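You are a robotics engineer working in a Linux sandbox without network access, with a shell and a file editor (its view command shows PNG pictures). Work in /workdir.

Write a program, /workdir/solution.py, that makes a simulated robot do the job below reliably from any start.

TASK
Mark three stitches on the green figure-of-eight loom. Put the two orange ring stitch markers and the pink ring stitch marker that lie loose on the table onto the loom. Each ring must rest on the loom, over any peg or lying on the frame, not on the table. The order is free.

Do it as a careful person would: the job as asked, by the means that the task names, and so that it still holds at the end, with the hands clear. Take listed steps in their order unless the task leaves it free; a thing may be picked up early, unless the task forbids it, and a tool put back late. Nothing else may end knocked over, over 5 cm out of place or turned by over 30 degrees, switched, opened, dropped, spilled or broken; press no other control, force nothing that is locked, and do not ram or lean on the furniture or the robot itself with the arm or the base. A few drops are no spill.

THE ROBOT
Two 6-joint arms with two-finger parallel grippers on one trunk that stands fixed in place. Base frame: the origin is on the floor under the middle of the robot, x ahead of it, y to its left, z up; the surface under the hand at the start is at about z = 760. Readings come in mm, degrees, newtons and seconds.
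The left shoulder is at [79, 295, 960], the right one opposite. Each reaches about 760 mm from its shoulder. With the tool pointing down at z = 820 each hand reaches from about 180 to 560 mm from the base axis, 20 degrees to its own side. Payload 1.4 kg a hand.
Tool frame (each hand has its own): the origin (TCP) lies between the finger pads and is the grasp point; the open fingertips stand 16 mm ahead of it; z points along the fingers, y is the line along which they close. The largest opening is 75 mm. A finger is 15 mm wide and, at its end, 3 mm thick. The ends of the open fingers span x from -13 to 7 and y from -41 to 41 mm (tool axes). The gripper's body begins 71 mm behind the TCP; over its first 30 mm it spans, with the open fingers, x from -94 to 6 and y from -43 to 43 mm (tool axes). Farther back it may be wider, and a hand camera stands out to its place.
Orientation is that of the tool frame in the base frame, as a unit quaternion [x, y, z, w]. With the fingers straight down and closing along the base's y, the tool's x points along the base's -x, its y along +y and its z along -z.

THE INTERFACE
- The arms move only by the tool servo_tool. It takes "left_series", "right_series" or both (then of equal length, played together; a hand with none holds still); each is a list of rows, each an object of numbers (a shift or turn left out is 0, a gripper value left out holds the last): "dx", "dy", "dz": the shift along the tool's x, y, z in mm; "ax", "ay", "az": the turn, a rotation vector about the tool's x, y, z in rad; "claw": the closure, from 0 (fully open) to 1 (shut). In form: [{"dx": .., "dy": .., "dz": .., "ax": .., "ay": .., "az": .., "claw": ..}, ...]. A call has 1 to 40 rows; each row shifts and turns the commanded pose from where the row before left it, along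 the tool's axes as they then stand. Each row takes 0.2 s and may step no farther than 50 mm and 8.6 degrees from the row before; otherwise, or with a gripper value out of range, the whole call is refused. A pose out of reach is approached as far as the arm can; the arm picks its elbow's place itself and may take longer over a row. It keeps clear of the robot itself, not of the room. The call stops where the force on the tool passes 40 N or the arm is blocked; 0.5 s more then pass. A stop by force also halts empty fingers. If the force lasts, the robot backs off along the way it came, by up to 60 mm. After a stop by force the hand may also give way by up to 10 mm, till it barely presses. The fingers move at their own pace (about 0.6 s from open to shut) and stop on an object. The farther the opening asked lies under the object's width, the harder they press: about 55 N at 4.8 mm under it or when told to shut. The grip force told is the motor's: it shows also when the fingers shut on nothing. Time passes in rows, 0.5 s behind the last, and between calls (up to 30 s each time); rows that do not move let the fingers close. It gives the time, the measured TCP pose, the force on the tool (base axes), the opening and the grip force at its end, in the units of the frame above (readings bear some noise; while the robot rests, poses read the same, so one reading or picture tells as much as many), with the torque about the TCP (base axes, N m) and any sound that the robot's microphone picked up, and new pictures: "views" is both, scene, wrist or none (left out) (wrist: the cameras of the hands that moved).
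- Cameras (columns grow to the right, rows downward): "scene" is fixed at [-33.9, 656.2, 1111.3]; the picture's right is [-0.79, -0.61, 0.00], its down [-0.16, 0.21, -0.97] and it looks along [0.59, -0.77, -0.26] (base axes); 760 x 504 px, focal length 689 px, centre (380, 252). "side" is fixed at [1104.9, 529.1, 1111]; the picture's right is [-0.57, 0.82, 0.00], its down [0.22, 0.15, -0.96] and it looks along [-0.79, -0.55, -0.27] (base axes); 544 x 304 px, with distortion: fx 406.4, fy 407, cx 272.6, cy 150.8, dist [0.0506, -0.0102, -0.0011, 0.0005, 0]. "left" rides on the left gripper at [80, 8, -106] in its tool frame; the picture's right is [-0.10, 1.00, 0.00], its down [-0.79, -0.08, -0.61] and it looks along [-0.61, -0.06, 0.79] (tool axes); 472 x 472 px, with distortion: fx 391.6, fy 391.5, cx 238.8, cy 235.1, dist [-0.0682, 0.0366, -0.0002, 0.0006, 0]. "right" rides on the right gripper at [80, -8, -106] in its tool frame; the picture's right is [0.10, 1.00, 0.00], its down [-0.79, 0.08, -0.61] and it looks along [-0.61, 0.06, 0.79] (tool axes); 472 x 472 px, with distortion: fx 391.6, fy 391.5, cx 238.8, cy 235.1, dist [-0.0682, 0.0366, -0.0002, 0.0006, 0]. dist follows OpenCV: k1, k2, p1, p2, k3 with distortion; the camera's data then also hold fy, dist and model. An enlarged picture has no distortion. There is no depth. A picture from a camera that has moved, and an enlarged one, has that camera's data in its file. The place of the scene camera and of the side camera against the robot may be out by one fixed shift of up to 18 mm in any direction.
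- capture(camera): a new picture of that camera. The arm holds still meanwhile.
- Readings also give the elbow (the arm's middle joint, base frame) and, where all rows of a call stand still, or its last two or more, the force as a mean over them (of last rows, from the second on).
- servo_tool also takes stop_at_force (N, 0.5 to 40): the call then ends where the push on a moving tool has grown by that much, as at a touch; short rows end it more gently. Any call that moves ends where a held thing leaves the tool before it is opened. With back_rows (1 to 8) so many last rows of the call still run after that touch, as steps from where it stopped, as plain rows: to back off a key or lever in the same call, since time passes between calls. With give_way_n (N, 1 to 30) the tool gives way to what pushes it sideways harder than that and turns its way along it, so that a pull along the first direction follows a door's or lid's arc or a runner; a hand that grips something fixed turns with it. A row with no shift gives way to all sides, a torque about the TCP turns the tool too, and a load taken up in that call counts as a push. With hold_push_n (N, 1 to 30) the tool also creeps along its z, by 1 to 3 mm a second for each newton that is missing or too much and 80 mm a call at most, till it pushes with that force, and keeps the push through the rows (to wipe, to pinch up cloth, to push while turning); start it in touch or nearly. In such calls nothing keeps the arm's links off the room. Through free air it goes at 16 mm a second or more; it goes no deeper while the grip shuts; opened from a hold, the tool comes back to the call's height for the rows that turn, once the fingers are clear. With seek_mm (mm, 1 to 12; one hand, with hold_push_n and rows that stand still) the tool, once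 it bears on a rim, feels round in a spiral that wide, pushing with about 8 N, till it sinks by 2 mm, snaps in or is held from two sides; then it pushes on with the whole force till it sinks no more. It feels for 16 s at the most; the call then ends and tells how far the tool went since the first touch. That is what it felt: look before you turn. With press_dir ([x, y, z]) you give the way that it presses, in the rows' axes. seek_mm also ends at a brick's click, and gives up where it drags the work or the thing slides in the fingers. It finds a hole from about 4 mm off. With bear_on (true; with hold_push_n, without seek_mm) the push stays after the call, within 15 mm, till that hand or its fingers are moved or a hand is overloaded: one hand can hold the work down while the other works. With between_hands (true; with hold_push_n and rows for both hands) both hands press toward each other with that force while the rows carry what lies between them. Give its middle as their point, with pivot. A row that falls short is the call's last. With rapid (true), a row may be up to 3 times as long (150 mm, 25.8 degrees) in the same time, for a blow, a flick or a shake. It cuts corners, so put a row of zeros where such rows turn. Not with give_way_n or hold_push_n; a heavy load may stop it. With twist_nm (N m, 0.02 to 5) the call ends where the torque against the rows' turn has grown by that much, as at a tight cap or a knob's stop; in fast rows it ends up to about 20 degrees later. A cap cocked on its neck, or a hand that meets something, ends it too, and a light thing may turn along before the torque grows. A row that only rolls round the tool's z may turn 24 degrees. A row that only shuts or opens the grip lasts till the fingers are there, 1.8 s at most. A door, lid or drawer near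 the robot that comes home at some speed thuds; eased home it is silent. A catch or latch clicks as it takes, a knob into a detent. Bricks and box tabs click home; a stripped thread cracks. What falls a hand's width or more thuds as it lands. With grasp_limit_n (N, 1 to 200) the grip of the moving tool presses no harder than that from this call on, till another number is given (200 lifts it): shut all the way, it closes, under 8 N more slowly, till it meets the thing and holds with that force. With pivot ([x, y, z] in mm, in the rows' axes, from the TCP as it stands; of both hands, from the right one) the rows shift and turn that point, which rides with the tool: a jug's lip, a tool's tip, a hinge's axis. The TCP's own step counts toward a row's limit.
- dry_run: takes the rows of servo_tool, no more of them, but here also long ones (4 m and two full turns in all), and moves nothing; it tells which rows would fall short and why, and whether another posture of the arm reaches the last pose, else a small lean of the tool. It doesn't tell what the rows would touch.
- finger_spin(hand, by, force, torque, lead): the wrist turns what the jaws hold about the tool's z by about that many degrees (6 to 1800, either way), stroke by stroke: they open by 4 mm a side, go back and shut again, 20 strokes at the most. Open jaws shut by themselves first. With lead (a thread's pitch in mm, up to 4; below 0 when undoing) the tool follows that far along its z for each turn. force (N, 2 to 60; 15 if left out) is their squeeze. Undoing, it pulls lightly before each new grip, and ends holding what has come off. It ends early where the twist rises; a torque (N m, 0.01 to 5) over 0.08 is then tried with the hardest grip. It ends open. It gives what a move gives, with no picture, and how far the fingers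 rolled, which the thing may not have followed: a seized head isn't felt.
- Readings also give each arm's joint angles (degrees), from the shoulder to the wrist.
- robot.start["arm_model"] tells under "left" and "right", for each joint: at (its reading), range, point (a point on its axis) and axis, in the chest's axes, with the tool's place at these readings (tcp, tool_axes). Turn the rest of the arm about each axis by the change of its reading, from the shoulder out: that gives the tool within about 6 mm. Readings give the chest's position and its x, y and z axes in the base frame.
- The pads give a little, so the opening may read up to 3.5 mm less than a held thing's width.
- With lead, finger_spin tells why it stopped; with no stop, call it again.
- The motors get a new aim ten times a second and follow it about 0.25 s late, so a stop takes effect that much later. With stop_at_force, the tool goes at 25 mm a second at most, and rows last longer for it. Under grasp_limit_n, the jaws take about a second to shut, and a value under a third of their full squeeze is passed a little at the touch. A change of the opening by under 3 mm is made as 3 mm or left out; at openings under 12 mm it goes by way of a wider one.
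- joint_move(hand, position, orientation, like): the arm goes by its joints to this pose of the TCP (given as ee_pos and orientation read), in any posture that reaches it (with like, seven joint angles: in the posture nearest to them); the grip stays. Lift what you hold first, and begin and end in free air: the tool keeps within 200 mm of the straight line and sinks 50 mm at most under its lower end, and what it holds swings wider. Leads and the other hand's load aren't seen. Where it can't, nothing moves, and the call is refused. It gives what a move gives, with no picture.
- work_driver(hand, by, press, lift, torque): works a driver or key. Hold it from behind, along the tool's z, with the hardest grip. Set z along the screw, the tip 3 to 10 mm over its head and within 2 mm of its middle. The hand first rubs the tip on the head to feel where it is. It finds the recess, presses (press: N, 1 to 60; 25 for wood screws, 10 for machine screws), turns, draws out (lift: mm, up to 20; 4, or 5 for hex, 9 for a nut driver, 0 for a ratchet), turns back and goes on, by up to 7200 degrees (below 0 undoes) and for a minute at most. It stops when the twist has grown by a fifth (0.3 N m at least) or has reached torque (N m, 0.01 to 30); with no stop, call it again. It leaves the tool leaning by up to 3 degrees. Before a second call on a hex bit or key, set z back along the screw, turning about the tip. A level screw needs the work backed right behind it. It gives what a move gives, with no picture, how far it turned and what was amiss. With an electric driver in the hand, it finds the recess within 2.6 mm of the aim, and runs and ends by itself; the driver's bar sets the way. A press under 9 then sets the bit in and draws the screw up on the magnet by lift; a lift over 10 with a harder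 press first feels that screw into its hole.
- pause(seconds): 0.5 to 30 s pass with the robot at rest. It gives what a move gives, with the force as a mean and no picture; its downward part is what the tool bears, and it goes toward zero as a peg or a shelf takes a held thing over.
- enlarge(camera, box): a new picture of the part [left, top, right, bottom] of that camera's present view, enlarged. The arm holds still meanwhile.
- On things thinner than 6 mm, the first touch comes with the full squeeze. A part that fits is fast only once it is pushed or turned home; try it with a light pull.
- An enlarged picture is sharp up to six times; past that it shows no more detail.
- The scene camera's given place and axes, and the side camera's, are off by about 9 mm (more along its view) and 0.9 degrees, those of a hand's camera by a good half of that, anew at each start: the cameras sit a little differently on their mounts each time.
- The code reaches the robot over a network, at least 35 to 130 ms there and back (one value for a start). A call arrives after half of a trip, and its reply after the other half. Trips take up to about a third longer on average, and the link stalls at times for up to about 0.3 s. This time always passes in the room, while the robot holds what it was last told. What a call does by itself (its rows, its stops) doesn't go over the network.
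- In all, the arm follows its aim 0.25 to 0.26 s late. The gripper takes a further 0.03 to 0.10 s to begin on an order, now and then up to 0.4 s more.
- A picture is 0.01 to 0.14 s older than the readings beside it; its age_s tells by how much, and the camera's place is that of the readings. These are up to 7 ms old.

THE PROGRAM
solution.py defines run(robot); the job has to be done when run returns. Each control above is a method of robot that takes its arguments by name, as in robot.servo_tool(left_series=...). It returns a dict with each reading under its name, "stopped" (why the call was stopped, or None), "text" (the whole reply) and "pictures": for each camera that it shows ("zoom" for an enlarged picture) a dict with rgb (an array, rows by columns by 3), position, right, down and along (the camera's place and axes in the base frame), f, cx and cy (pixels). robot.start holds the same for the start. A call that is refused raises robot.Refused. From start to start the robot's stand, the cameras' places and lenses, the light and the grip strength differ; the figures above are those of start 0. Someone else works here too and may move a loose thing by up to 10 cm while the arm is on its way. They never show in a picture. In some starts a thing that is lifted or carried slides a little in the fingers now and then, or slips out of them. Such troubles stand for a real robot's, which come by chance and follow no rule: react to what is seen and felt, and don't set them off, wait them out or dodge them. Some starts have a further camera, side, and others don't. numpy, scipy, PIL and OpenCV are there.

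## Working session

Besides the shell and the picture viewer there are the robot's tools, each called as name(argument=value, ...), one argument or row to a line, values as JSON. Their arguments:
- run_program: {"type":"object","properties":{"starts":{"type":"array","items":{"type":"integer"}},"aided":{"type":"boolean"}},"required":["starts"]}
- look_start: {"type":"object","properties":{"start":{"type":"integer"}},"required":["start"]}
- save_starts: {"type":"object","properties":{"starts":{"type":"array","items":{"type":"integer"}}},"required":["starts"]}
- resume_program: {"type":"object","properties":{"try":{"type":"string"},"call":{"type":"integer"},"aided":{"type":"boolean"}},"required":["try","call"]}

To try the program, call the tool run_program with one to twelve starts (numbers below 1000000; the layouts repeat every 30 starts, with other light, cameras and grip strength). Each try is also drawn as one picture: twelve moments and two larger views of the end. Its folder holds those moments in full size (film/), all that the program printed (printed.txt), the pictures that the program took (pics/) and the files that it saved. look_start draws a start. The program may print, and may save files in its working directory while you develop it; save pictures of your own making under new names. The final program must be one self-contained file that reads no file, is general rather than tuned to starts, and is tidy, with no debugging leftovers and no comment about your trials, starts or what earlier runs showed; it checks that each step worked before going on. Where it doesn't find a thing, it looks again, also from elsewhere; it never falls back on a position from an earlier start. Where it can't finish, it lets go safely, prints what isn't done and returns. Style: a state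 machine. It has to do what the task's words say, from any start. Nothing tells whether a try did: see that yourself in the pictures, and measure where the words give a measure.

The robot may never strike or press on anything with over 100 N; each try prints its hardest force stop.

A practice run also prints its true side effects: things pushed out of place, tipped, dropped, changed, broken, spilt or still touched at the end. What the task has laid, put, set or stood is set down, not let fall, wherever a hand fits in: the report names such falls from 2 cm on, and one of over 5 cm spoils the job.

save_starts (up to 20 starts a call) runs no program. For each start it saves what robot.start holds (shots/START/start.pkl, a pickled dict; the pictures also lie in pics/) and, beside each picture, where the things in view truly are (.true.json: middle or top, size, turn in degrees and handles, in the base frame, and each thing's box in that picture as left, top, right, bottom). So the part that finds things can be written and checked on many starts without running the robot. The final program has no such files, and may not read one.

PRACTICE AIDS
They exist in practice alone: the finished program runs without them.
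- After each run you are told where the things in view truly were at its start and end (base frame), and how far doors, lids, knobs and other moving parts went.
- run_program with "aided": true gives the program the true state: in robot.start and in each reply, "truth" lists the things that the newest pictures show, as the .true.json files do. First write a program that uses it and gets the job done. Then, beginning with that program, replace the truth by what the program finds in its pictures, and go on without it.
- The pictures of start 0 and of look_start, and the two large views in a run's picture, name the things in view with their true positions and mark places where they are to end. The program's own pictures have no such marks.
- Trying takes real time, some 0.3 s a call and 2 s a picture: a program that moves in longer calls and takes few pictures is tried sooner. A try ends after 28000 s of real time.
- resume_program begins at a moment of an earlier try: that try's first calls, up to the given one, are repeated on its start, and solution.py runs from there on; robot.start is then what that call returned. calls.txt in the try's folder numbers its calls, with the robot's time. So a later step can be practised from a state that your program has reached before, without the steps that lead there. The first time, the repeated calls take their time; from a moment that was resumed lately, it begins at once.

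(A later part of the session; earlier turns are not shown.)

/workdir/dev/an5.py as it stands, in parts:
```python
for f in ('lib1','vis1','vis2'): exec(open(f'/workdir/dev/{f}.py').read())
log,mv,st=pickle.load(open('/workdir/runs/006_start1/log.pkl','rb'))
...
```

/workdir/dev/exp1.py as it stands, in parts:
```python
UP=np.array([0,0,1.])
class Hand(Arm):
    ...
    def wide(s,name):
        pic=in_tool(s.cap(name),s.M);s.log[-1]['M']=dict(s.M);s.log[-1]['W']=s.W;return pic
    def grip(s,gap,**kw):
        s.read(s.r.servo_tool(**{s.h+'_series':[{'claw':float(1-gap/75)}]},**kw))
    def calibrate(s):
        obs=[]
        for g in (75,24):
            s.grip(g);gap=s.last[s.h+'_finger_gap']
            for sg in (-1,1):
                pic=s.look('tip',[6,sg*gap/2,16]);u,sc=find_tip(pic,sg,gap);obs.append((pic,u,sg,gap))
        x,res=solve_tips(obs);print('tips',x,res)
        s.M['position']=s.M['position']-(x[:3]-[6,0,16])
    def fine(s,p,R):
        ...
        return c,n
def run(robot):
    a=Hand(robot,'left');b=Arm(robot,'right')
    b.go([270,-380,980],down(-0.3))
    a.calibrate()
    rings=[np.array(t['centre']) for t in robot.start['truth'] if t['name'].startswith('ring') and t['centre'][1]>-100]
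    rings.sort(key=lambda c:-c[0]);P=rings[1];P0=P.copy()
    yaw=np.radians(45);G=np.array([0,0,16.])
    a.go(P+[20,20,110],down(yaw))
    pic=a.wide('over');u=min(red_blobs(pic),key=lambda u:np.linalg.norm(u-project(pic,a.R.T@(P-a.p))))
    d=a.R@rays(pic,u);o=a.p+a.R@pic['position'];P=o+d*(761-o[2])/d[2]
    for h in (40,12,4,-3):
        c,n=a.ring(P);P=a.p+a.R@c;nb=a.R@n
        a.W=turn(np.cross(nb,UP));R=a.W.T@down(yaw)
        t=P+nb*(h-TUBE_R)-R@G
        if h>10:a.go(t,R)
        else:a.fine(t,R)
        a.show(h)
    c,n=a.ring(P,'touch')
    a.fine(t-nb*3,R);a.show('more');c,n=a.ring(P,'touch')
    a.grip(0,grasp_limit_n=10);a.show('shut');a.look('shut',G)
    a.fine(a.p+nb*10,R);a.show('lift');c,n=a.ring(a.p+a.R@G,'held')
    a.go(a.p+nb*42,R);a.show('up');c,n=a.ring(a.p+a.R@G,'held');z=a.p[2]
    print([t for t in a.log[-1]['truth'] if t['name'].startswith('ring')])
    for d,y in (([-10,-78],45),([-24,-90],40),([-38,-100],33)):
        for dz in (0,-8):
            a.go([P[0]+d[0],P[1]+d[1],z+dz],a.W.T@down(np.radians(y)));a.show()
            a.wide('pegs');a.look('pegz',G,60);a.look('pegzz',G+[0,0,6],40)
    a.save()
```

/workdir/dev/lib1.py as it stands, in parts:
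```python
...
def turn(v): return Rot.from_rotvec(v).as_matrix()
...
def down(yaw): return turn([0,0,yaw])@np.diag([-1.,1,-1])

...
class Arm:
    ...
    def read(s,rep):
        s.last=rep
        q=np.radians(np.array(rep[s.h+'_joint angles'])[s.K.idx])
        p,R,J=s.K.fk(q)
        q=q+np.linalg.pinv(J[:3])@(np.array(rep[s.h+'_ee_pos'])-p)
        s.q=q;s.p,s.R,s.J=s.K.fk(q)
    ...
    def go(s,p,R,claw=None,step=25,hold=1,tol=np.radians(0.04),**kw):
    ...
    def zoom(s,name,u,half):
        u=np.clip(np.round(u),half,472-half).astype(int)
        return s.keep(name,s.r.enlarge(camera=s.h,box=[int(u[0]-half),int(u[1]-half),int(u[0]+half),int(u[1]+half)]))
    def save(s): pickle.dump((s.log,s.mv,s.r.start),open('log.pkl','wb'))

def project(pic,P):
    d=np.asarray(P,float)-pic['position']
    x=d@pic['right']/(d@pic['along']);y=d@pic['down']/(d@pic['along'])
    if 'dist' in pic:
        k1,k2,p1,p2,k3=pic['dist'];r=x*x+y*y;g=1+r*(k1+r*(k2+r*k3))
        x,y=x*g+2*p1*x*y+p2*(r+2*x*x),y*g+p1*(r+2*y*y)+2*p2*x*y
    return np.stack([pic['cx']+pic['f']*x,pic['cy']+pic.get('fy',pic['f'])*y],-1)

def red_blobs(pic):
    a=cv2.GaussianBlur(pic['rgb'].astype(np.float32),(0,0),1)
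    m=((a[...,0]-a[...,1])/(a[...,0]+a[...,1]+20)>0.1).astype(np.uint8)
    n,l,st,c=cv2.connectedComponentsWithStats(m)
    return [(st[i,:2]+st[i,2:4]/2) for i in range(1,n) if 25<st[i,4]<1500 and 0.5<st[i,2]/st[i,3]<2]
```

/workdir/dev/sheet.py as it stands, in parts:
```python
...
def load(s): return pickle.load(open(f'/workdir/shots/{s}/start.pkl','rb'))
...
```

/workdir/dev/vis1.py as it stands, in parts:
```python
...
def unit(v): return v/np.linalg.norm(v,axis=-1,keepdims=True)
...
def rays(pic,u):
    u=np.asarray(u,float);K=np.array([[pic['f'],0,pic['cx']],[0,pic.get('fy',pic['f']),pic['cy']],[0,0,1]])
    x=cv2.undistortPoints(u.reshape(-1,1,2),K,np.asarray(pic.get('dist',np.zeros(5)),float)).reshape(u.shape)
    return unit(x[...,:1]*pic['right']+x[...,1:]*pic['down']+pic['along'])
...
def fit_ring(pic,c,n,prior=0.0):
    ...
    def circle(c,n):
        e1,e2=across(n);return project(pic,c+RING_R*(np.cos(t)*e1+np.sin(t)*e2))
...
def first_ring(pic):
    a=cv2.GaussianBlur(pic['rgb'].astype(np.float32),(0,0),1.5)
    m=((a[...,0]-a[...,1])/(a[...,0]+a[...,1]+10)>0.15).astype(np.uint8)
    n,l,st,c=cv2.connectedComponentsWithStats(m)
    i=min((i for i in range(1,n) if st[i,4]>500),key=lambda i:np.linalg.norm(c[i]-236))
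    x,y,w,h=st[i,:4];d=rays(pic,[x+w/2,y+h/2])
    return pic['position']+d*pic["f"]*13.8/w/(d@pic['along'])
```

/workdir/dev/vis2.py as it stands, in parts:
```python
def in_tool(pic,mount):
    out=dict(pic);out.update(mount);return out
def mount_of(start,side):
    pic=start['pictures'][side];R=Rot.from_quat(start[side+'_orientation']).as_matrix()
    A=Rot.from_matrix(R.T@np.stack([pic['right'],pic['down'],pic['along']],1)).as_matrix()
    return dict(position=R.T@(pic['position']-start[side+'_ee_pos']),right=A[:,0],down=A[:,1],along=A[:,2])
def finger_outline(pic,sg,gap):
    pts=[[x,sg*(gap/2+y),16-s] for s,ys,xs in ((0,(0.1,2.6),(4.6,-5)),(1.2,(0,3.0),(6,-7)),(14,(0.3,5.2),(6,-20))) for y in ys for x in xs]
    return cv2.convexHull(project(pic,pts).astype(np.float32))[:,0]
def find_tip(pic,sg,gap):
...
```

View /workdir/view/a.png

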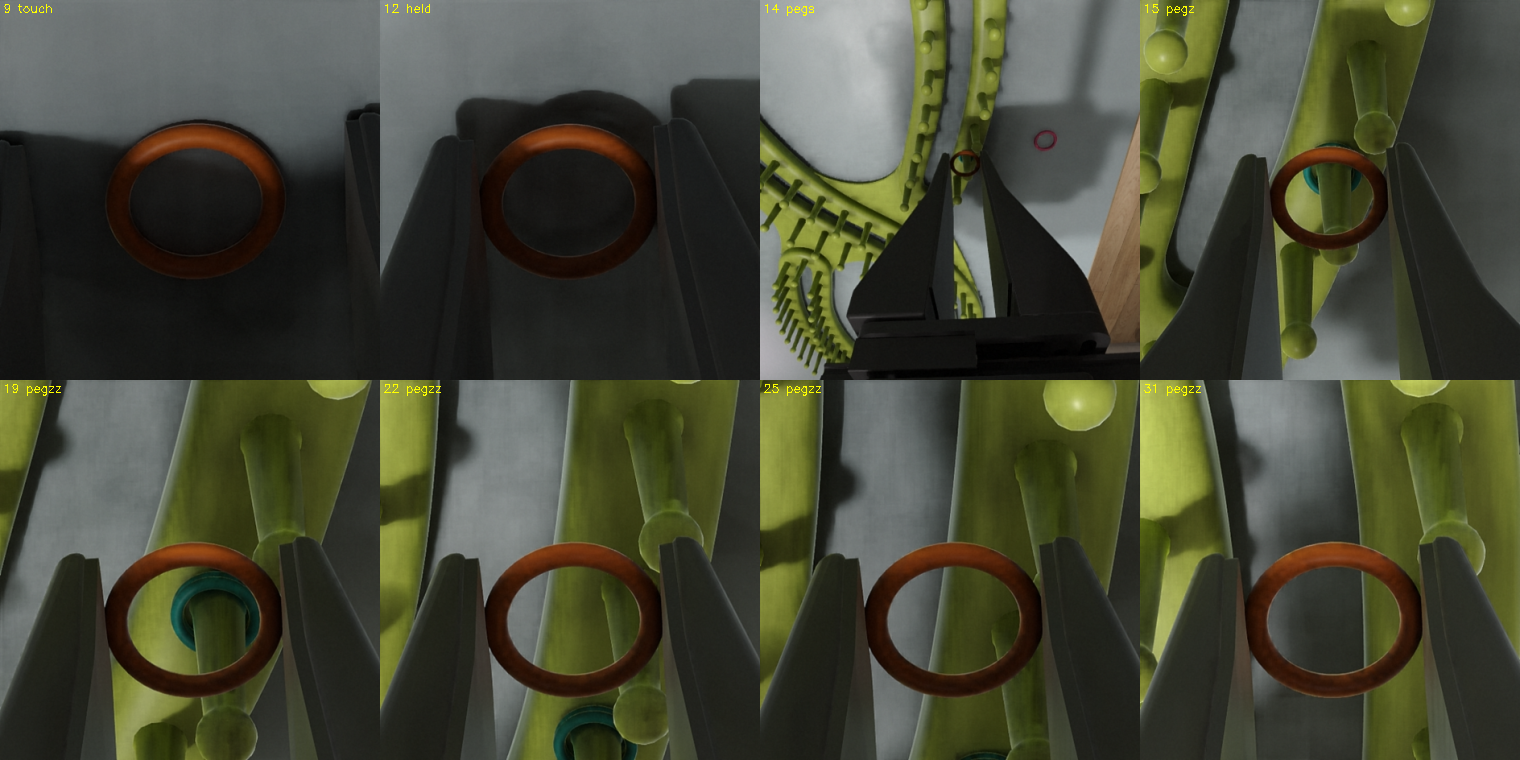

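```bash
cd /workdir && cat > dev/vis3.py <<'E'
HEAD_R=2.75
def edge_field(pic,px):
    a=np.log(cv2.GaussianBlur(pic['rgb'].astype(np.float32),(0,0),max(0.8,0.07*px))+12)
    gx=cv2.Sobel(a,-1,1,0,ksize=3)/8;gy=cv2.Sobel(a,-1,0,1,ksize=3)/8
    t=np.stack([(gx*gx-gy*gy).sum(2),(2*gx*gy).sum(2),(gx*gx+gy*gy).sum(2)],-1)
    t=cv2.GaussianBlur(t,(0,0),max(0.8,0.08*px))
    return t[...,:2]/(t[...,2:]+3*np.median(t[...,2])+1e-7)
def head_scores(pic,field,C,r=HEAD_R,n=40):
    d=unit(C-pic['position']);e1=unit(np.cross(pic['down'],d));e2=np.cross(d,e1)
    u=project(pic,C);a=project(pic,C+r*e1)-u;b=project(pic,C+r*e2)-u
    t=np.linspace(0,2*np.pi,n,endpoint=False);out=np.zeros(C.shape[:-1],np.float32)
    for c,s in zip(np.cos(t),np.sin(t)):
        v=(u+c*a+s*b).astype(np.float32)
        f=cv2.remap(field,v[...,0],v[...,1],cv2.INTER_LINEAR)
        out+=f[...,0]*(c*c-s*s)+f[...,1]*2*c*s
    return out/n
def to_base(pic,p,R):
    o=dict(pic);o['position']=p+R@pic['position']
    for k in('right','down','along'):o[k]=R@pic[k]
    return o
def find_heads(pic,z,r=HEAD_R):
    H,W=pic['rgb'].shape[:2]
    u=np.stack(np.meshgrid(np.arange(0,W,1.),np.arange(0,H,1.)),-1);d=rays(pic,u)
    C=pic['position']+d*((z-pic['position'][2])/d[...,2:])
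    px=pic['f']/((C[H//2,W//2]-pic['position'])@pic['along'])
    F=edge_field(pic,px);S=head_scores(pic,F,C,r)
    ys,xs=np.nonzero((S==ndi.maximum_filter(S,int(8*px)))&(S>0.1))
    return C[ys,xs],S[ys,xs],S,F
E
cat > dev/an6.py <<'E'
for f in ('lib1','vis1','vis2','vis3'): exec(open(f'/workdir/dev/{f}.py').read())
log,mv,st=pickle.load(open('/workdir/runs/009_start1/log.pkl','rb'))
ims=[]
for i in (14,15,21,27):
    l=log[i];pic=to_base(in_tool(l['pic'],l['M']),l['p'],l['W']@l['R'])
    best=[]
    for r in (2.3,2.4,2.5,2.6,2.7,2.8,2.9,3.0):
        C,s,S,F=find_heads(pic,794.5,r);best.append((np.sort(s)[-4:].mean(),r))
    r=max(best)[1];print(i,np.array(best)[:,0],r)
    C,s,S,F=find_heads(pic,794.5,r)
    im=pic['rgb'][:,:,::-1].copy()
    for c,sc in zip(C,s):
        if sc>0.2:
            u=project(pic,c).astype(int);cv2.circle(im,tuple(u),2,(0,0,255),-1);cv2.putText(im,'%d'%(100*sc),tuple(u+3),0,0.4,(255,255,255))
    ims.append(im)
cv2.imwrite('/workdir/view/a.png',np.vstack([np.hstack(ims[:2]),np.hstack(ims[2:])]))
E
time python3 dev/an6.py
```

```text
14 [0.67 0.65 0.63 0.63 0.62 0.62 0.63 0.63] 2.3
15 [0.6  0.68 0.73 0.74 0.72 0.67 0.58 0.49] 2.6
21 [0.66 0.75 0.79 0.79 0.75 0.69 0.6  0.51] 2.5
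27 [0.51 0.57 0.65 0.67 0.67 0.62 0.51 0.46] 2.6
real	0m6.263s
user	0m6.941s
sys	0m0.603s
```

View /workdir/view/a.png

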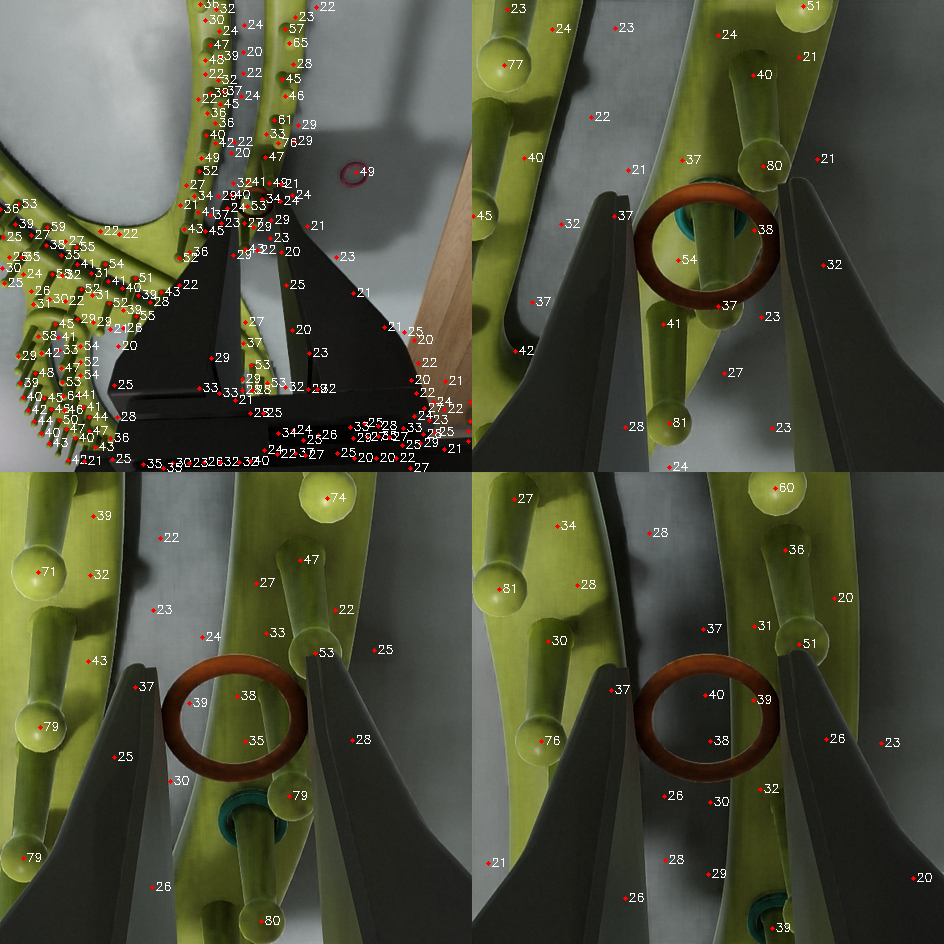

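```bash
cd /workdir && python3 - <<'E'
s=open('dev/exp1.py').read()
s=s[:s.index('def run(robot)')]+'''
def run(robot):
    a=Hand(robot,'left');b=Arm(robot,'right')
    b.go([270,-380,980],down(-0.3))
    a.calibrate()
    rings=[np.array(t['centre']) for t in robot.start['truth'] if t['name'].startswith('ring') and t['centre'][1]>-100]
    rings.sort(key=lambda c:-c[0]);P0=rings[1]
    a.grip(75)
    for d,y,h in (([5,-50],45,70),([-12,-75],40,65),([-12,-75],40,95),([95,20],25,70)):
        a.go([P0[0]+d[0],P0[1]+d[1],761+16+h],down(np.radians(y)),hold=2)
        pic=a.wide('wide')
        for u in red_blobs(pic)[:3]:
            a.zoom('ring',u,40);a.log[-1]['M']=dict(a.M)
        for v in (70,190):
            a.zoom('pegs',[235,v],70);a.log[-1]['M']=dict(a.M)
    a.save()
'''
open('dev/exp2.py','w').write(s)
E
cat dev/lib1.py dev/vis1.py dev/vis2.py dev/exp2.py > solution.py
```

```text
(no output)
```

run_program(
  starts=[0,2,3,7],
  aided=true,
)

```text
start 0: the program ran to its end; ended at 16 s after 33 calls; force stops 0; side effects: none; picture: runs/010_start0/film.png
truly, at the start (base frame, mm): ring stitch marker middle [421.0, 117.0, 761.0], turned -135.0 degrees; serpentine knitting loom middle [491.0, 7.0, 777.0], turned -155.0 degrees; ring stitch marker middle [357.0, 53.0, 761.0], turned -135.0 degrees; ring stitch marker middle [389.0, 85.0, 761.0], turned -135.0 degrees; oval stitch marker middle [369.0, -274.0, 761.0], turned -138.0 degrees; coil stitch marker middle [369.0, -275.0, 761.0], turned -135.0 degrees
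truly, at the end (base frame, mm): ring stitch marker middle [421.0, 117.0, 761.0], turned -135.0 degrees; serpentine knitting loom middle [491.0, 7.0, 777.0], turned -155.0 degrees; ring stitch marker middle [357.0, 53.0, 761.0], turned -135.0 degrees; ring stitch marker middle [389.0, 85.0, 761.0], turned -135.0 degrees; knitted swatch middle [305.0, -464.0, 765.0], its own corners [[298.0, -324.0, 765.0], [168.0, -457.0, 765.0], [309.0, -596.0, 765.0], [439.0, -462.0, 765.0]], 100% lying open; ring stitch marker middle [325.0, -304.0, 761.0], turned -135.0 degrees; coil stitch marker middle [369.0, -275.0, 761.0], turned -135.0 degrees; oval stitch marker middle [369.0, -274.0, 761.0], turned -138.0 degrees; yarn scale middle [152.0, -626.0, 769.0], turned -135.0 degrees; spot key middle [521.0, -490.0, 773.0], slid to -0.0 (shut 0.0, open 1.0); lamp key middle [541.0, -481.0, 773.0], slid to -0.0 (shut 0.0, open 1.0); lamp remote middle [545.0, -478.0, 766.0], turned -154.0 degrees; loom hook middle [863.0, 135.0, 765.0], turned -57.0 degrees; yarn needle middle [893.0, 174.0, 762.0], turned -39.0 degrees; yarn cake middle [315.0, -753.0, 788.0], turned 100.0 degrees
truly, parts that move: spot key slides from 0 (shut) to 1 (open) mm: -0 at the start, -0 to -0 on the way, -0 at the end; lamp key slides from 0 (shut) to 1 (open) mm: -0 at the start, -0 to -0 on the way, -0 at the end
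tips [ 9.67  0.07 15.05  0.03] 0.19476550326671038

start 2: the program ran to its end; ended at 18 s after 34 calls; force stops 0; side effects: none; picture: runs/010_start2/film.png
truly, at the start (base frame, mm): ring stitch marker middle [456.0, 81.0, 761.0], turned -135.0 degrees; serpentine knitting loom middle [527.0, -28.0, 777.0], turned -155.0 degrees; ring stitch marker middle [392.0, 18.0, 761.0], turned -135.0 degrees; ring stitch marker middle [424.0, 50.0, 761.0], turned -135.0 degrees; coil stitch marker middle [427.0, -15.0, 772.0], turned -155.0 degrees; oval stitch marker middle [404.0, -309.0, 761.0], turned -138.0 degrees; coil stitch marker middle [404.0, -310.0, 761.0], turned -135.0 degrees; ring stitch marker middle [361.0, -339.0, 761.0], turned -135.0 degrees; knitted swatch middle [340.0, -499.0, 765.0], its own corners [[334.0, -359.0, 765.0], [204.0, -493.0, 765.0], [344.0, -631.0, 765.0], [475.0, -497.0, 765.0]], 100% lying open
truly, at the end (base frame, mm): ring stitch marker middle [456.0, 81.0, 761.0], turned -135.0 degrees; serpentine knitting loom middle [527.0, -28.0, 777.0], turned -155.0 degrees; ring stitch marker middle [392.0, 18.0, 761.0], turned -135.0 degrees; ring stitch marker middle [424.0, 50.0, 761.0], turned -135.0 degrees; ring stitch marker middle [361.0, -339.0, 761.0], turned -135.0 degrees; knitted swatch middle [340.0, -499.0, 765.0], its own corners [[334.0, -359.0, 765.0], [204.0, -493.0, 765.0], [344.0, -631.0, 765.0], [475.0, -497.0, 765.0]], 100% lying open; coil stitch marker middle [404.0, -310.0, 761.0], turned -135.0 degrees; oval stitch marker middle [404.0, -309.0, 761.0], turned -138.0 degrees; yarn scale middle [188.0, -661.0, 769.0], turned -135.0 degrees; spot key middle [556.0, -526.0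, 773.0], slid to -0.0 (shut 0.0, open 1.0); loom hook middle [898.0, 100.0, 765.0], turned -57.0 degrees; lamp key middle [576.0, -516.0, 773.0], slid to -0.0 (shut 0.0, open 1.0); lamp remote middle [580.0, -513.0, 766.0], turned -154.0 degrees
truly, parts that move: spot key slides from 0 (shut) to 1 (open) mm: -0 at the start, -0 to -0 on the way, -0 at the end; lamp key slides from 0 (shut) to 1 (open) mm: -0 at the start, -0 to -0 on the way, -0 at the end
tips [11.24 -0.62  9.77  0.04] 0.190447006359598

start 3: the program ran to its end; ended at 19 s after 36 calls; force stops 0; side effects: none; picture: runs/010_start3/film.png
truly, at the start (base frame, mm): ring stitch marker middle [421.0, 117.0, 761.0], turned -135.0 degrees; serpentine knitting loom middle [491.0, 7.0, 777.0], turned -155.0 degrees; ring stitch marker middle [357.0, 53.0, 761.0], turned -135.0 degrees; ring stitch marker middle [389.0, 85.0, 761.0], turned -135.0 degrees; coil stitch marker middle [392.0, 20.0, 772.0], turned -155.0 degrees; knitted swatch middle [305.0, -464.0, 765.0], its own corners [[298.0, -324.0, 765.0], [168.0, -457.0, 765.0], [309.0, -596.0, 765.0], [439.0, -462.0, 765.0]], 100% lying open
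truly, at the end (base frame, mm): ring stitch marker middle [421.0, 117.0, 761.0], turned -135.0 degrees; serpentine knitting loom middle [491.0, 7.0, 777.0], turned -155.0 degrees; ring stitch marker middle [357.0, 53.0, 761.0], turned -135.0 degrees; ring stitch marker middle [389.0, 85.0, 761.0], turned -135.0 degrees; knitted swatch middle [305.0, -464.0, 765.0], its own corners [[298.0, -324.0, 765.0], [168.0, -457.0, 765.0], [309.0, -596.0, 765.0], [439.0, -462.0, 765.0]], 100% lying open; ring stitch marker middle [325.0, -304.0, 761.0], turned -135.0 degrees; coil stitch marker middle [369.0, -275.0, 761.0], turned -135.0 degrees; oval stitch marker middle [368.0, -274.0, 761.0], turned -138.0 degrees; spot key middle [521.0, -491.0, 773.0], slid to -0.0 (shut 0.0, open 1.0); yarn scale middle [152.0, -626.0, 769.0], turned -135.0 degrees; lamp key middle [541.0, -481.0, 773.0], slid to -0.0 (shut 0.0, open 1.0); lamp remote middle [545.0, -478.0, 766.0], turned -155.0 degrees; loom hook middle [863.0, 135.0, 765.0], turned -57.0 degrees; yarn needle middle [893.0, 174.0, 762.0], turned -39.0 degrees; yarn cake middle [315.0, -753.0, 788.0], turned 100.0 degrees
truly, parts that move: spot key slides from 0 (shut) to 1 (open) mm: -0 at the start, -0 to -0 on the way, -0 at the end; lamp key slides from 0 (shut) to 1 (open) mm: -0 at the start, -0 to -0 on the way, -0 at the end
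tips [ 7.12 -3.22 18.23  0.06] 0.6707979585421935

start 7: the program ran to its end; ended at 19 s after 34 calls; force stops 0; side effects: none; picture: runs/010_start7/film.png
truly, at the start (base frame, mm): ring stitch marker middle [421.0, 46.0, 761.0], turned -135.0 degrees; serpentine knitting loom middle [491.0, -64.0, 777.0], turned -155.0 degrees; ring stitch marker middle [357.0, -18.0, 761.0], turned -135.0 degrees; ring stitch marker middle [389.0, 14.0, 761.0], turned -135.0 degrees; coil stitch marker middle [392.0, -51.0, 772.0], turned -155.0 degrees; oval stitch marker middle [368.0, -345.0, 761.0], turned -138.0 degrees; coil stitch marker middle [369.0, -345.0, 761.0], turned -135.0 degrees; ring stitch marker middle [325.0, -375.0, 761.0], turned -135.0 degrees; knitted swatch middle [305.0, -535.0, 765.0], its own corners [[298.0, -395.0, 765.0], [168.0, -528.0, 765.0], [309.0, -666.0, 765.0], [439.0, -533.0, 765.0]], 100% lying open; lamp key middle [541.0, -552.0, 773.0], slid to -0.0 (shut 0.0, open 1.0)
truly, at the end (base frame, mm): ring stitch marker middle [421.0, 46.0, 761.0], turned -135.0 degrees; serpentine knitting loom middle [491.0, -64.0, 777.0], turned -155.0 degrees; ring stitch marker middle [357.0, -18.0, 761.0], turned -135.0 degrees; ring stitch marker middle [389.0, 14.0, 761.0], turned -135.0 degrees; ring stitch marker middle [325.0, -375.0, 761.0], turned -135.0 degrees; coil stitch marker middle [369.0, -345.0, 761.0], turned -135.0 degrees; oval stitch marker middle [368.0, -345.0, 761.0], turned -138.0 degrees; knitted swatch middle [305.0, -535.0, 765.0], its own corners [[298.0, -395.0, 765.0], [168.0, -528.0, 765.0], [309.0, -666.0, 765.0], [439.0, -533.0, 765.0]], 100% lying open; spot key middle [521.0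, -561.0, 773.0], slid to -0.0 (shut 0.0, open 1.0); loom hook middle [863.0, 64.0, 765.0], turned -57.0 degrees; lamp key middle [541.0, -552.0, 773.0], slid to -0.0 (shut 0.0, open 1.0); lamp remote middle [545.0, -549.0, 766.0], turned -155.0 degrees; yarn scale middle [152.0, -697.0, 769.0], turned -135.0 degrees; yarn needle middle [893.0, 104.0, 762.0], turned -39.0 degrees
truly, parts that move: lamp key slides from 0 (shut) to 1 (open) mm: -0 at the start, -0 to -0 on the way, -0 at the end; spot key slides from 0 (shut) to 1 (open) mm: -0 at the start, -0 to -0 on the way, -0 at the end
tips [-0.85 -1.65 13.49  0.24] 0.8763604148006277
```

```bash
cd /workdir && cat > dev/an7.py <<'E'
for f in ('lib1','vis1','vis2','vis3'): exec(open(f'/workdir/dev/{f}.py').read())
ims=[];UP=np.array([0,0,1.])
for s in (0,2,3,7):
    log,mv,st=pickle.load(open(f'/workdir/runs/010_start{s}/log.pkl','rb'))
    for i,l in enumerate(log):
        if l['name']=='wide': cs=[];ns=[];k=0
        if l['name']=='ring':
            pic=to_base(in_tool(l['pic'],l['M']),l['p'],l['R'])
            try:
                c,n,inf=fit_ring(pic,first_ring(pic),UP)
                if inf['cover']>0.9: cs.append(c);ns.append(n)
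            except Exception: pass
        if l['name']=='pegs' and cs:
            n=unit(np.mean(ns,0));W=turn(np.cross(n,UP))
            pic=to_base(in_tool(l['pic'],l['M']),l['p'],W@l['R']);z=np.mean([(l['p']+W@(c-l['p']))[2] for c in cs])-TUBE_R
            C,sc,S,F=find_heads(pic,z+32,2.55);g=C[sc>0.6]
            rr=np.arange(2.3,2.8,0.02)
            rb=[rr[np.argmax([head_scores(pic,F,(c+np.array([[x,y,0] for x in(-.1,0,.1) for y in(-.1,0,.1)]))[None],r).max() for r in rr])] for c in g]
            D=np.linalg.norm(g[:,None]-g,axis=-1);D=np.sort(D[(D>1)&(D<24)])[::2]
            print(s,i,'tilt',np.degrees(n[:2]),'z %.1f'%z,'r %.3f %.3f'%(np.mean(rb),np.std(rb)),'pitch',D,'true min %.2f false max %.2f'%(sc[sc>0.6].min(initial=1),sc[sc<=0.6].max()))
            im=pic['rgb'][:,:,::-1].copy()
            for c,v in zip(C,sc):
                if v>0.42:
                    u=project(pic,c).astype(int);cv2.circle(im,tuple(u),2,(0,0,255),-1);cv2.putText(im,'%d'%(100*v),tuple(u+3),0,0.6,(255,255,255))
            ims.append(cv2.resize(im,(300,300),interpolation=cv2.INTER_AREA))
ims=ims[1::2][:15]
while len(ims)%5:ims.append(ims[0]*0)
cv2.imwrite('/workdir/view/a.png',np.vstack([np.hstack(ims[i:i+5]) for i in range(0,len(ims),5)]))
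E
time python3 dev/an7.py
```

```text
0 8 tilt [1.36 0.63] z 759.8 r 2.600 0.057 pitch [17.74 18.12] true min 0.68 false max 0.57
0 9 tilt [1.36 0.63] z 759.8 r 2.540 0.080 pitch [17.03] true min 0.75 false max 0.43
0 14 tilt [1.36 0.72] z 760.6 r 2.567 0.025 pitch [17.45] true min 0.62 false max 0.59
0 15 tilt [1.36 0.72] z 760.6 r 2.502 0.069 pitch [16.27 17.15 17.37 17.7  17.99 18.11] true min 0.63 false max 0.50
0 20 tilt [1.18 0.69] z 760.6 r 2.525 0.064 pitch [ 4.78 12.47 17.22 17.39 18.02 18.07 18.32 22.18] true min 0.61 false max 0.59
0 21 tilt [1.18 0.69] z 760.6 r 2.531 0.099 pitch [16.4  17.21 17.26 17.78 17.81] true min 0.62 false max 0.52
2 8 tilt [-4.37  0.6 ] z 761.8 r 2.590 0.046 pitch [ 5.33 12.75 17.83 18.07] true min 0.71 false max 0.49
2 9 tilt [-4.37  0.6 ] z 761.8 r 2.540 0.000 pitch [] true min 0.70 false max 0.53
2 14 tilt [-4.35  0.96] z 762.0 r 2.573 0.025 pitch [ 4.74 12.83 17.52] true min 0.64 false max 0.54
2 15 tilt [-4.35  0.96] z 762.0 r 2.653 0.034 pitch [17.52 18.03] true min 0.85 false max 0.54
2 20 tilt [-4.29  0.94] z 762.5 r 2.524 0.116 pitch [ 6.14 10.39 12.01 16.49 17.38 18.15] true min 0.62 false max 0.56
2 21 tilt [-4.29  0.94] z 762.5 r 2.533 0.100 pitch [17.45] true min 0.75 false max 0.58
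2 24 tilt [-4.49 -0.24] z 763.1 r nan nan pitch [] true min 1.00 false max 0.41
2 25 tilt [-4.49 -0.24] z 763.1 r 2.523 0.067 pitch [17.28 17.28 17.87 17.92] true min 0.63 false max 0.58
3 8 tilt [-2.82  0.75] z 761.9 r 2.548 0.084 pitch [ 4.51  5.64 12.38 13.16 16.88 17.65 18.01 22.52] true min 0.61 false max 0.47
3 9 tilt [-2.82  0.75] z 761.9 r 2.600 0.000 pitch [] true min 0.80 false max 0.52
3 14 tilt [-2.79  0.92] z 761.9 r 2.593 0.019 pitch [17.01 17.48] true min 0.69 false max 0.54
3 15 tilt [-2.79  0.92] z 761.9 r 2.605 0.062 pitch [17.52 18.04] true min 0.62 false max 0.56
3 20 tilt [-2.71  1.04] z 763.3 r 2.420 0.071 pitch [17.1  17.38 18.1 ] true min 0.67 false max 0.55
3 21 tilt [-2.71  1.04] z 763.3 r 2.570 0.064 pitch [17.26 17.86] true min 0.73 false max 0.54
7 8 tilt [-2.23  1.51] z 763.3 r 2.580 0.000 pitch [17.77] true min 0.76 false max 0.57
7 9 tilt [-2.23  1.51] z 763.3 r 2.610 0.010 pitch [17.46] true min 0.82 false max 0.54
7 14 tilt [-2.32  1.67] z 763.6 r 2.550 0.054 pitch [ 5.19 12.05 17.12 17.43 22.6 ] true min 0.60 false max 0.50
7 15 tilt [-2.32  1.67] z 763.6 r 2.575 0.046 pitch [17.26 17.86 18.01] true min 0.70 false max 0.49
7 20 tilt [-2.38  1.76] z 764.1 r 2.553 0.050 pitch [17.32 17.39 17.66 23.17] true min 0.61 false max 0.56
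7 21 tilt [-2.38  1.76] z 764.1 r 2.597 0.059 pitch [16.24 17.23 17.34 17.65 18.04] true min 0.70 false max 0.53
7 24 tilt [-2.86  0.76] z 764.3 r nan nan pitch [] true min 1.00 false max 0.39
7 25 tilt [-2.86  0.76] z 764.3 r 2.572 0.056 pitch [17.04 17.52 17.98] true min 0.74 false max 0.40
numpy/_core/fromnumeric.py:3860: RuntimeWarning: Mean of empty slice.
  return _methods._mean(a, axis=axis, dtype=dtype,
numpy/_core/_methods.py:144: RuntimeWarning: invalid value encountered in scalar divide
  ret = ret.dtype.type(ret / rcount)
numpy/_core/_methods.py:222: RuntimeWarning: Degrees of freedom <= 0 for slice
  ret = _var(a, axis=axis, dtype=dtype, out=out, ddof=ddof,
numpy/_core/_methods.py:180: RuntimeWarning: invalid value encountered in divide
  arrmean = um.true_divide(arrmean, div, out=arrmean,
numpy/_core/_methods.py:214: RuntimeWarning: invalid value encountered in scalar divide
  ret = ret.dtype.type(ret / rcount)

real	0m6.533s
user	0m7.021s
sys	0m0.526s
```

View /workdir/view/a.png

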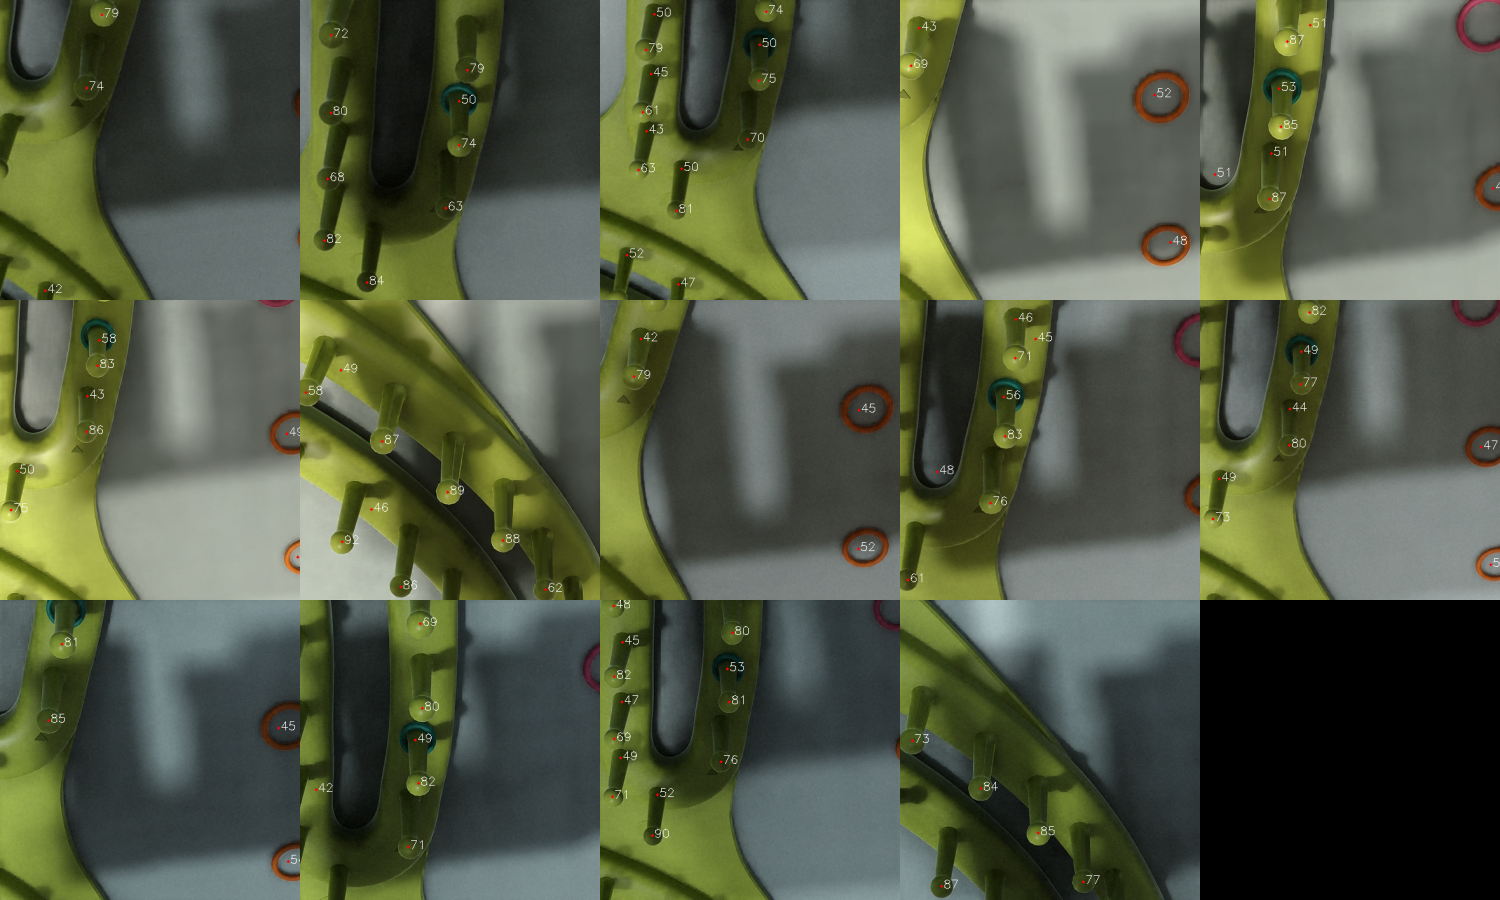

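```bash
cd /workdir && cat > dev/an8.py <<'E'
for f in ('lib1','vis1','vis2','vis3'): exec(open(f'/workdir/dev/{f}.py').read())
from scipy.optimize import least_squares
ims=[]
for run in ('009_start1','010_start0','010_start2','010_start3','010_start7'):
    log,mv,st=pickle.load(open(f'/workdir/runs/{run}/log.pkl','rb'))
    M=mount_of(st,'left');obs=[]
    for i,sg in ((0,-1),(1,1),(2,-1),(3,1)):
        gap=log[i]['gap'];pic=in_tool(log[i]['pic'],M);u,sc=find_tip(pic,sg,gap);obs.append((pic,u,sg,gap,sc))
        im=(255*(pic['rgb'][:,:,::-1]/255.)**0.6).astype(np.uint8).copy()
        o=finger_outline(pic,sg,gap)-project(pic,[6,sg*gap/2,16])+u
        cv2.polylines(im,[np.round(o).astype(np.int32)],True,(0,0,255),1)
        x,y=u.astype(int);im=cv2.copyMakeBorder(im,120,120,120,120,0);ims.append(im[y+80:y+240,x+30:x+210])
    def f(x):
        Q=turn(M['along']*x[3]);return np.concatenate([np.cross(Q@rays(p,u),np.array([6,sg*g/2,16])-M['position']-x[:3]) for p,u,sg,g,_ in obs])
    r=least_squares(f,np.zeros(4));print(run,r.x[:3],np.degrees(r.x[3]).round(2),np.linalg.norm(r.fun.reshape(-1,3),axis=1),np.array([o[4] for o in obs]))
cv2.imwrite('/workdir/view/a.png',np.vstack([np.hstack(ims[4:12]),np.hstack(ims[12:20])]))
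import json
def cands(pic,z=761):
    xs=np.arange(150,750,1.);ys=np.arange(-500,500,1.)
    G=np.stack([*np.meshgrid(xs,ys),np.full((len(ys),len(xs)),z)],-1)
    u=project(pic,G).astype(np.float32);d=G-pic['position'];front=unit(d)@pic['along']>0.7
    a=cv2.GaussianBlur(pic['rgb'].astype(np.float32),(0,0),0.6)
    red=(a[...,0]-a[...,1])/(a[...,0]+a[...,1]+30)
    m=cv2.remap(red,u[...,0],u[...,1],cv2.INTER_LINEAR,borderValue=0)*front
    m=cv2.GaussianBlur(m,(0,0),0.8)
    votes=[]
    for t in np.linspace(0,2*np.pi,12,endpoint=False):
        sh=lambda r:cv2.warpAffine(m,np.float32([[1,0,-r*np.cos(t)],[0,1,-r*np.sin(t)]]),m.shape[::-1])
        votes.append(sh(6)-np.maximum(sh(1),sh(11)))
    S=np.sort(votes,0)[1:7].mean(0)
    y,x=np.nonzero((S==ndi.maximum_filter(S,11))&(S>0.005));return G[y,x],S[y,x]
for cam in ('left','right','scene'):
    T=[];Fa=[]
    for s in range(0,30,2):
        st=pickle.load(open(f'/workdir/shots/{s}/start.pkl','rb'));pic=st['pictures'][cam]
        tr=[t for t in json.load(open(f'/workdir/shots/{s}/pics/000_{cam}.true.json'))['things'] if t['name'].startswith('ring') and t['centre'][1]>-100 and 'box' in t]
        C,S=cands(pic);u=project(pic,C);used=np.zeros(len(C),bool)
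        for t in tr:
            b=np.array(t['box']);k=np.linalg.norm(u-(b[:2]+b[2:])/2,axis=1)<7;used|=k;T.append(S[k].max(initial=0))
        Fa.append(S[~used].max(initial=0))
    print(cam,'true',np.sort(np.array(T)*100).round().astype(int),'false',np.sort(np.array(Fa)*100).round(1))
E
time python3 dev/an8.py
```

```text
009_start1 [-1.02 -4.94  3.13] -0.47 [0.05 0.13 0.11 0.22] [0.69 0.64 0.69 0.48]
010_start0 [-3.73 -0.2   1.05] 0.32 [0.03 0.04 0.03 0.05] [0.64 0.54 0.72 0.71]
010_start2 [-5.32  0.52  6.35] 0.27 [0.07 0.06 0.09 0.06] [0.75 0.7  0.63 0.54]
010_start3 [-1.26  3.59 -1.96] -1.16 [0.06 0.1  0.03 0.15] [0.71 0.63 0.72 0.52]
010_start7 [6.23 1.65 3.46] -0.32 [0.14 0.58 0.3  1.02] [0.71 0.53 0.72 0.48]
left true [ 0  4  7  7  8  8  8  8  8  8  9  9  9  9  9  9  9  9  9  9 10 10 10 10 10 10 11 11 11 11 11 11 11 11 12 12 12 12 14 14 15 15 16] false [0.  0.  0.  0.  0.6 0.6 0.6 0.7 0.8 0.9 0.9 1.  1.  1.1 1.2]
right true [ 0  6  6  6  8  8  8  8  8  8  8  8  9  9  9  9  9  9  9 10 10 10 10 10 10 11 11 11 11 11 12 12 12 12 12 13 13 13 14 14 15 16] false [0.  0.  0.  0.5 0.6 0.6 0.7 0.9 0.9 0.9 0.9 0.9 1.1 1.1 1.1]
scene true [2 2 2 2 2 2 2 3 3 3 3 3 3 3 4 4 4 4 4 4 5 5 5 5 5 6 6 6 7] false [0.6 0.7 0.9 1.  1.  1.1 1.8 2.  2.2 3.2 3.5 4.6 4.7 4.7 5.9]
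real	0m6.894s
user	0m7.695s
sys	0m1.053s
```

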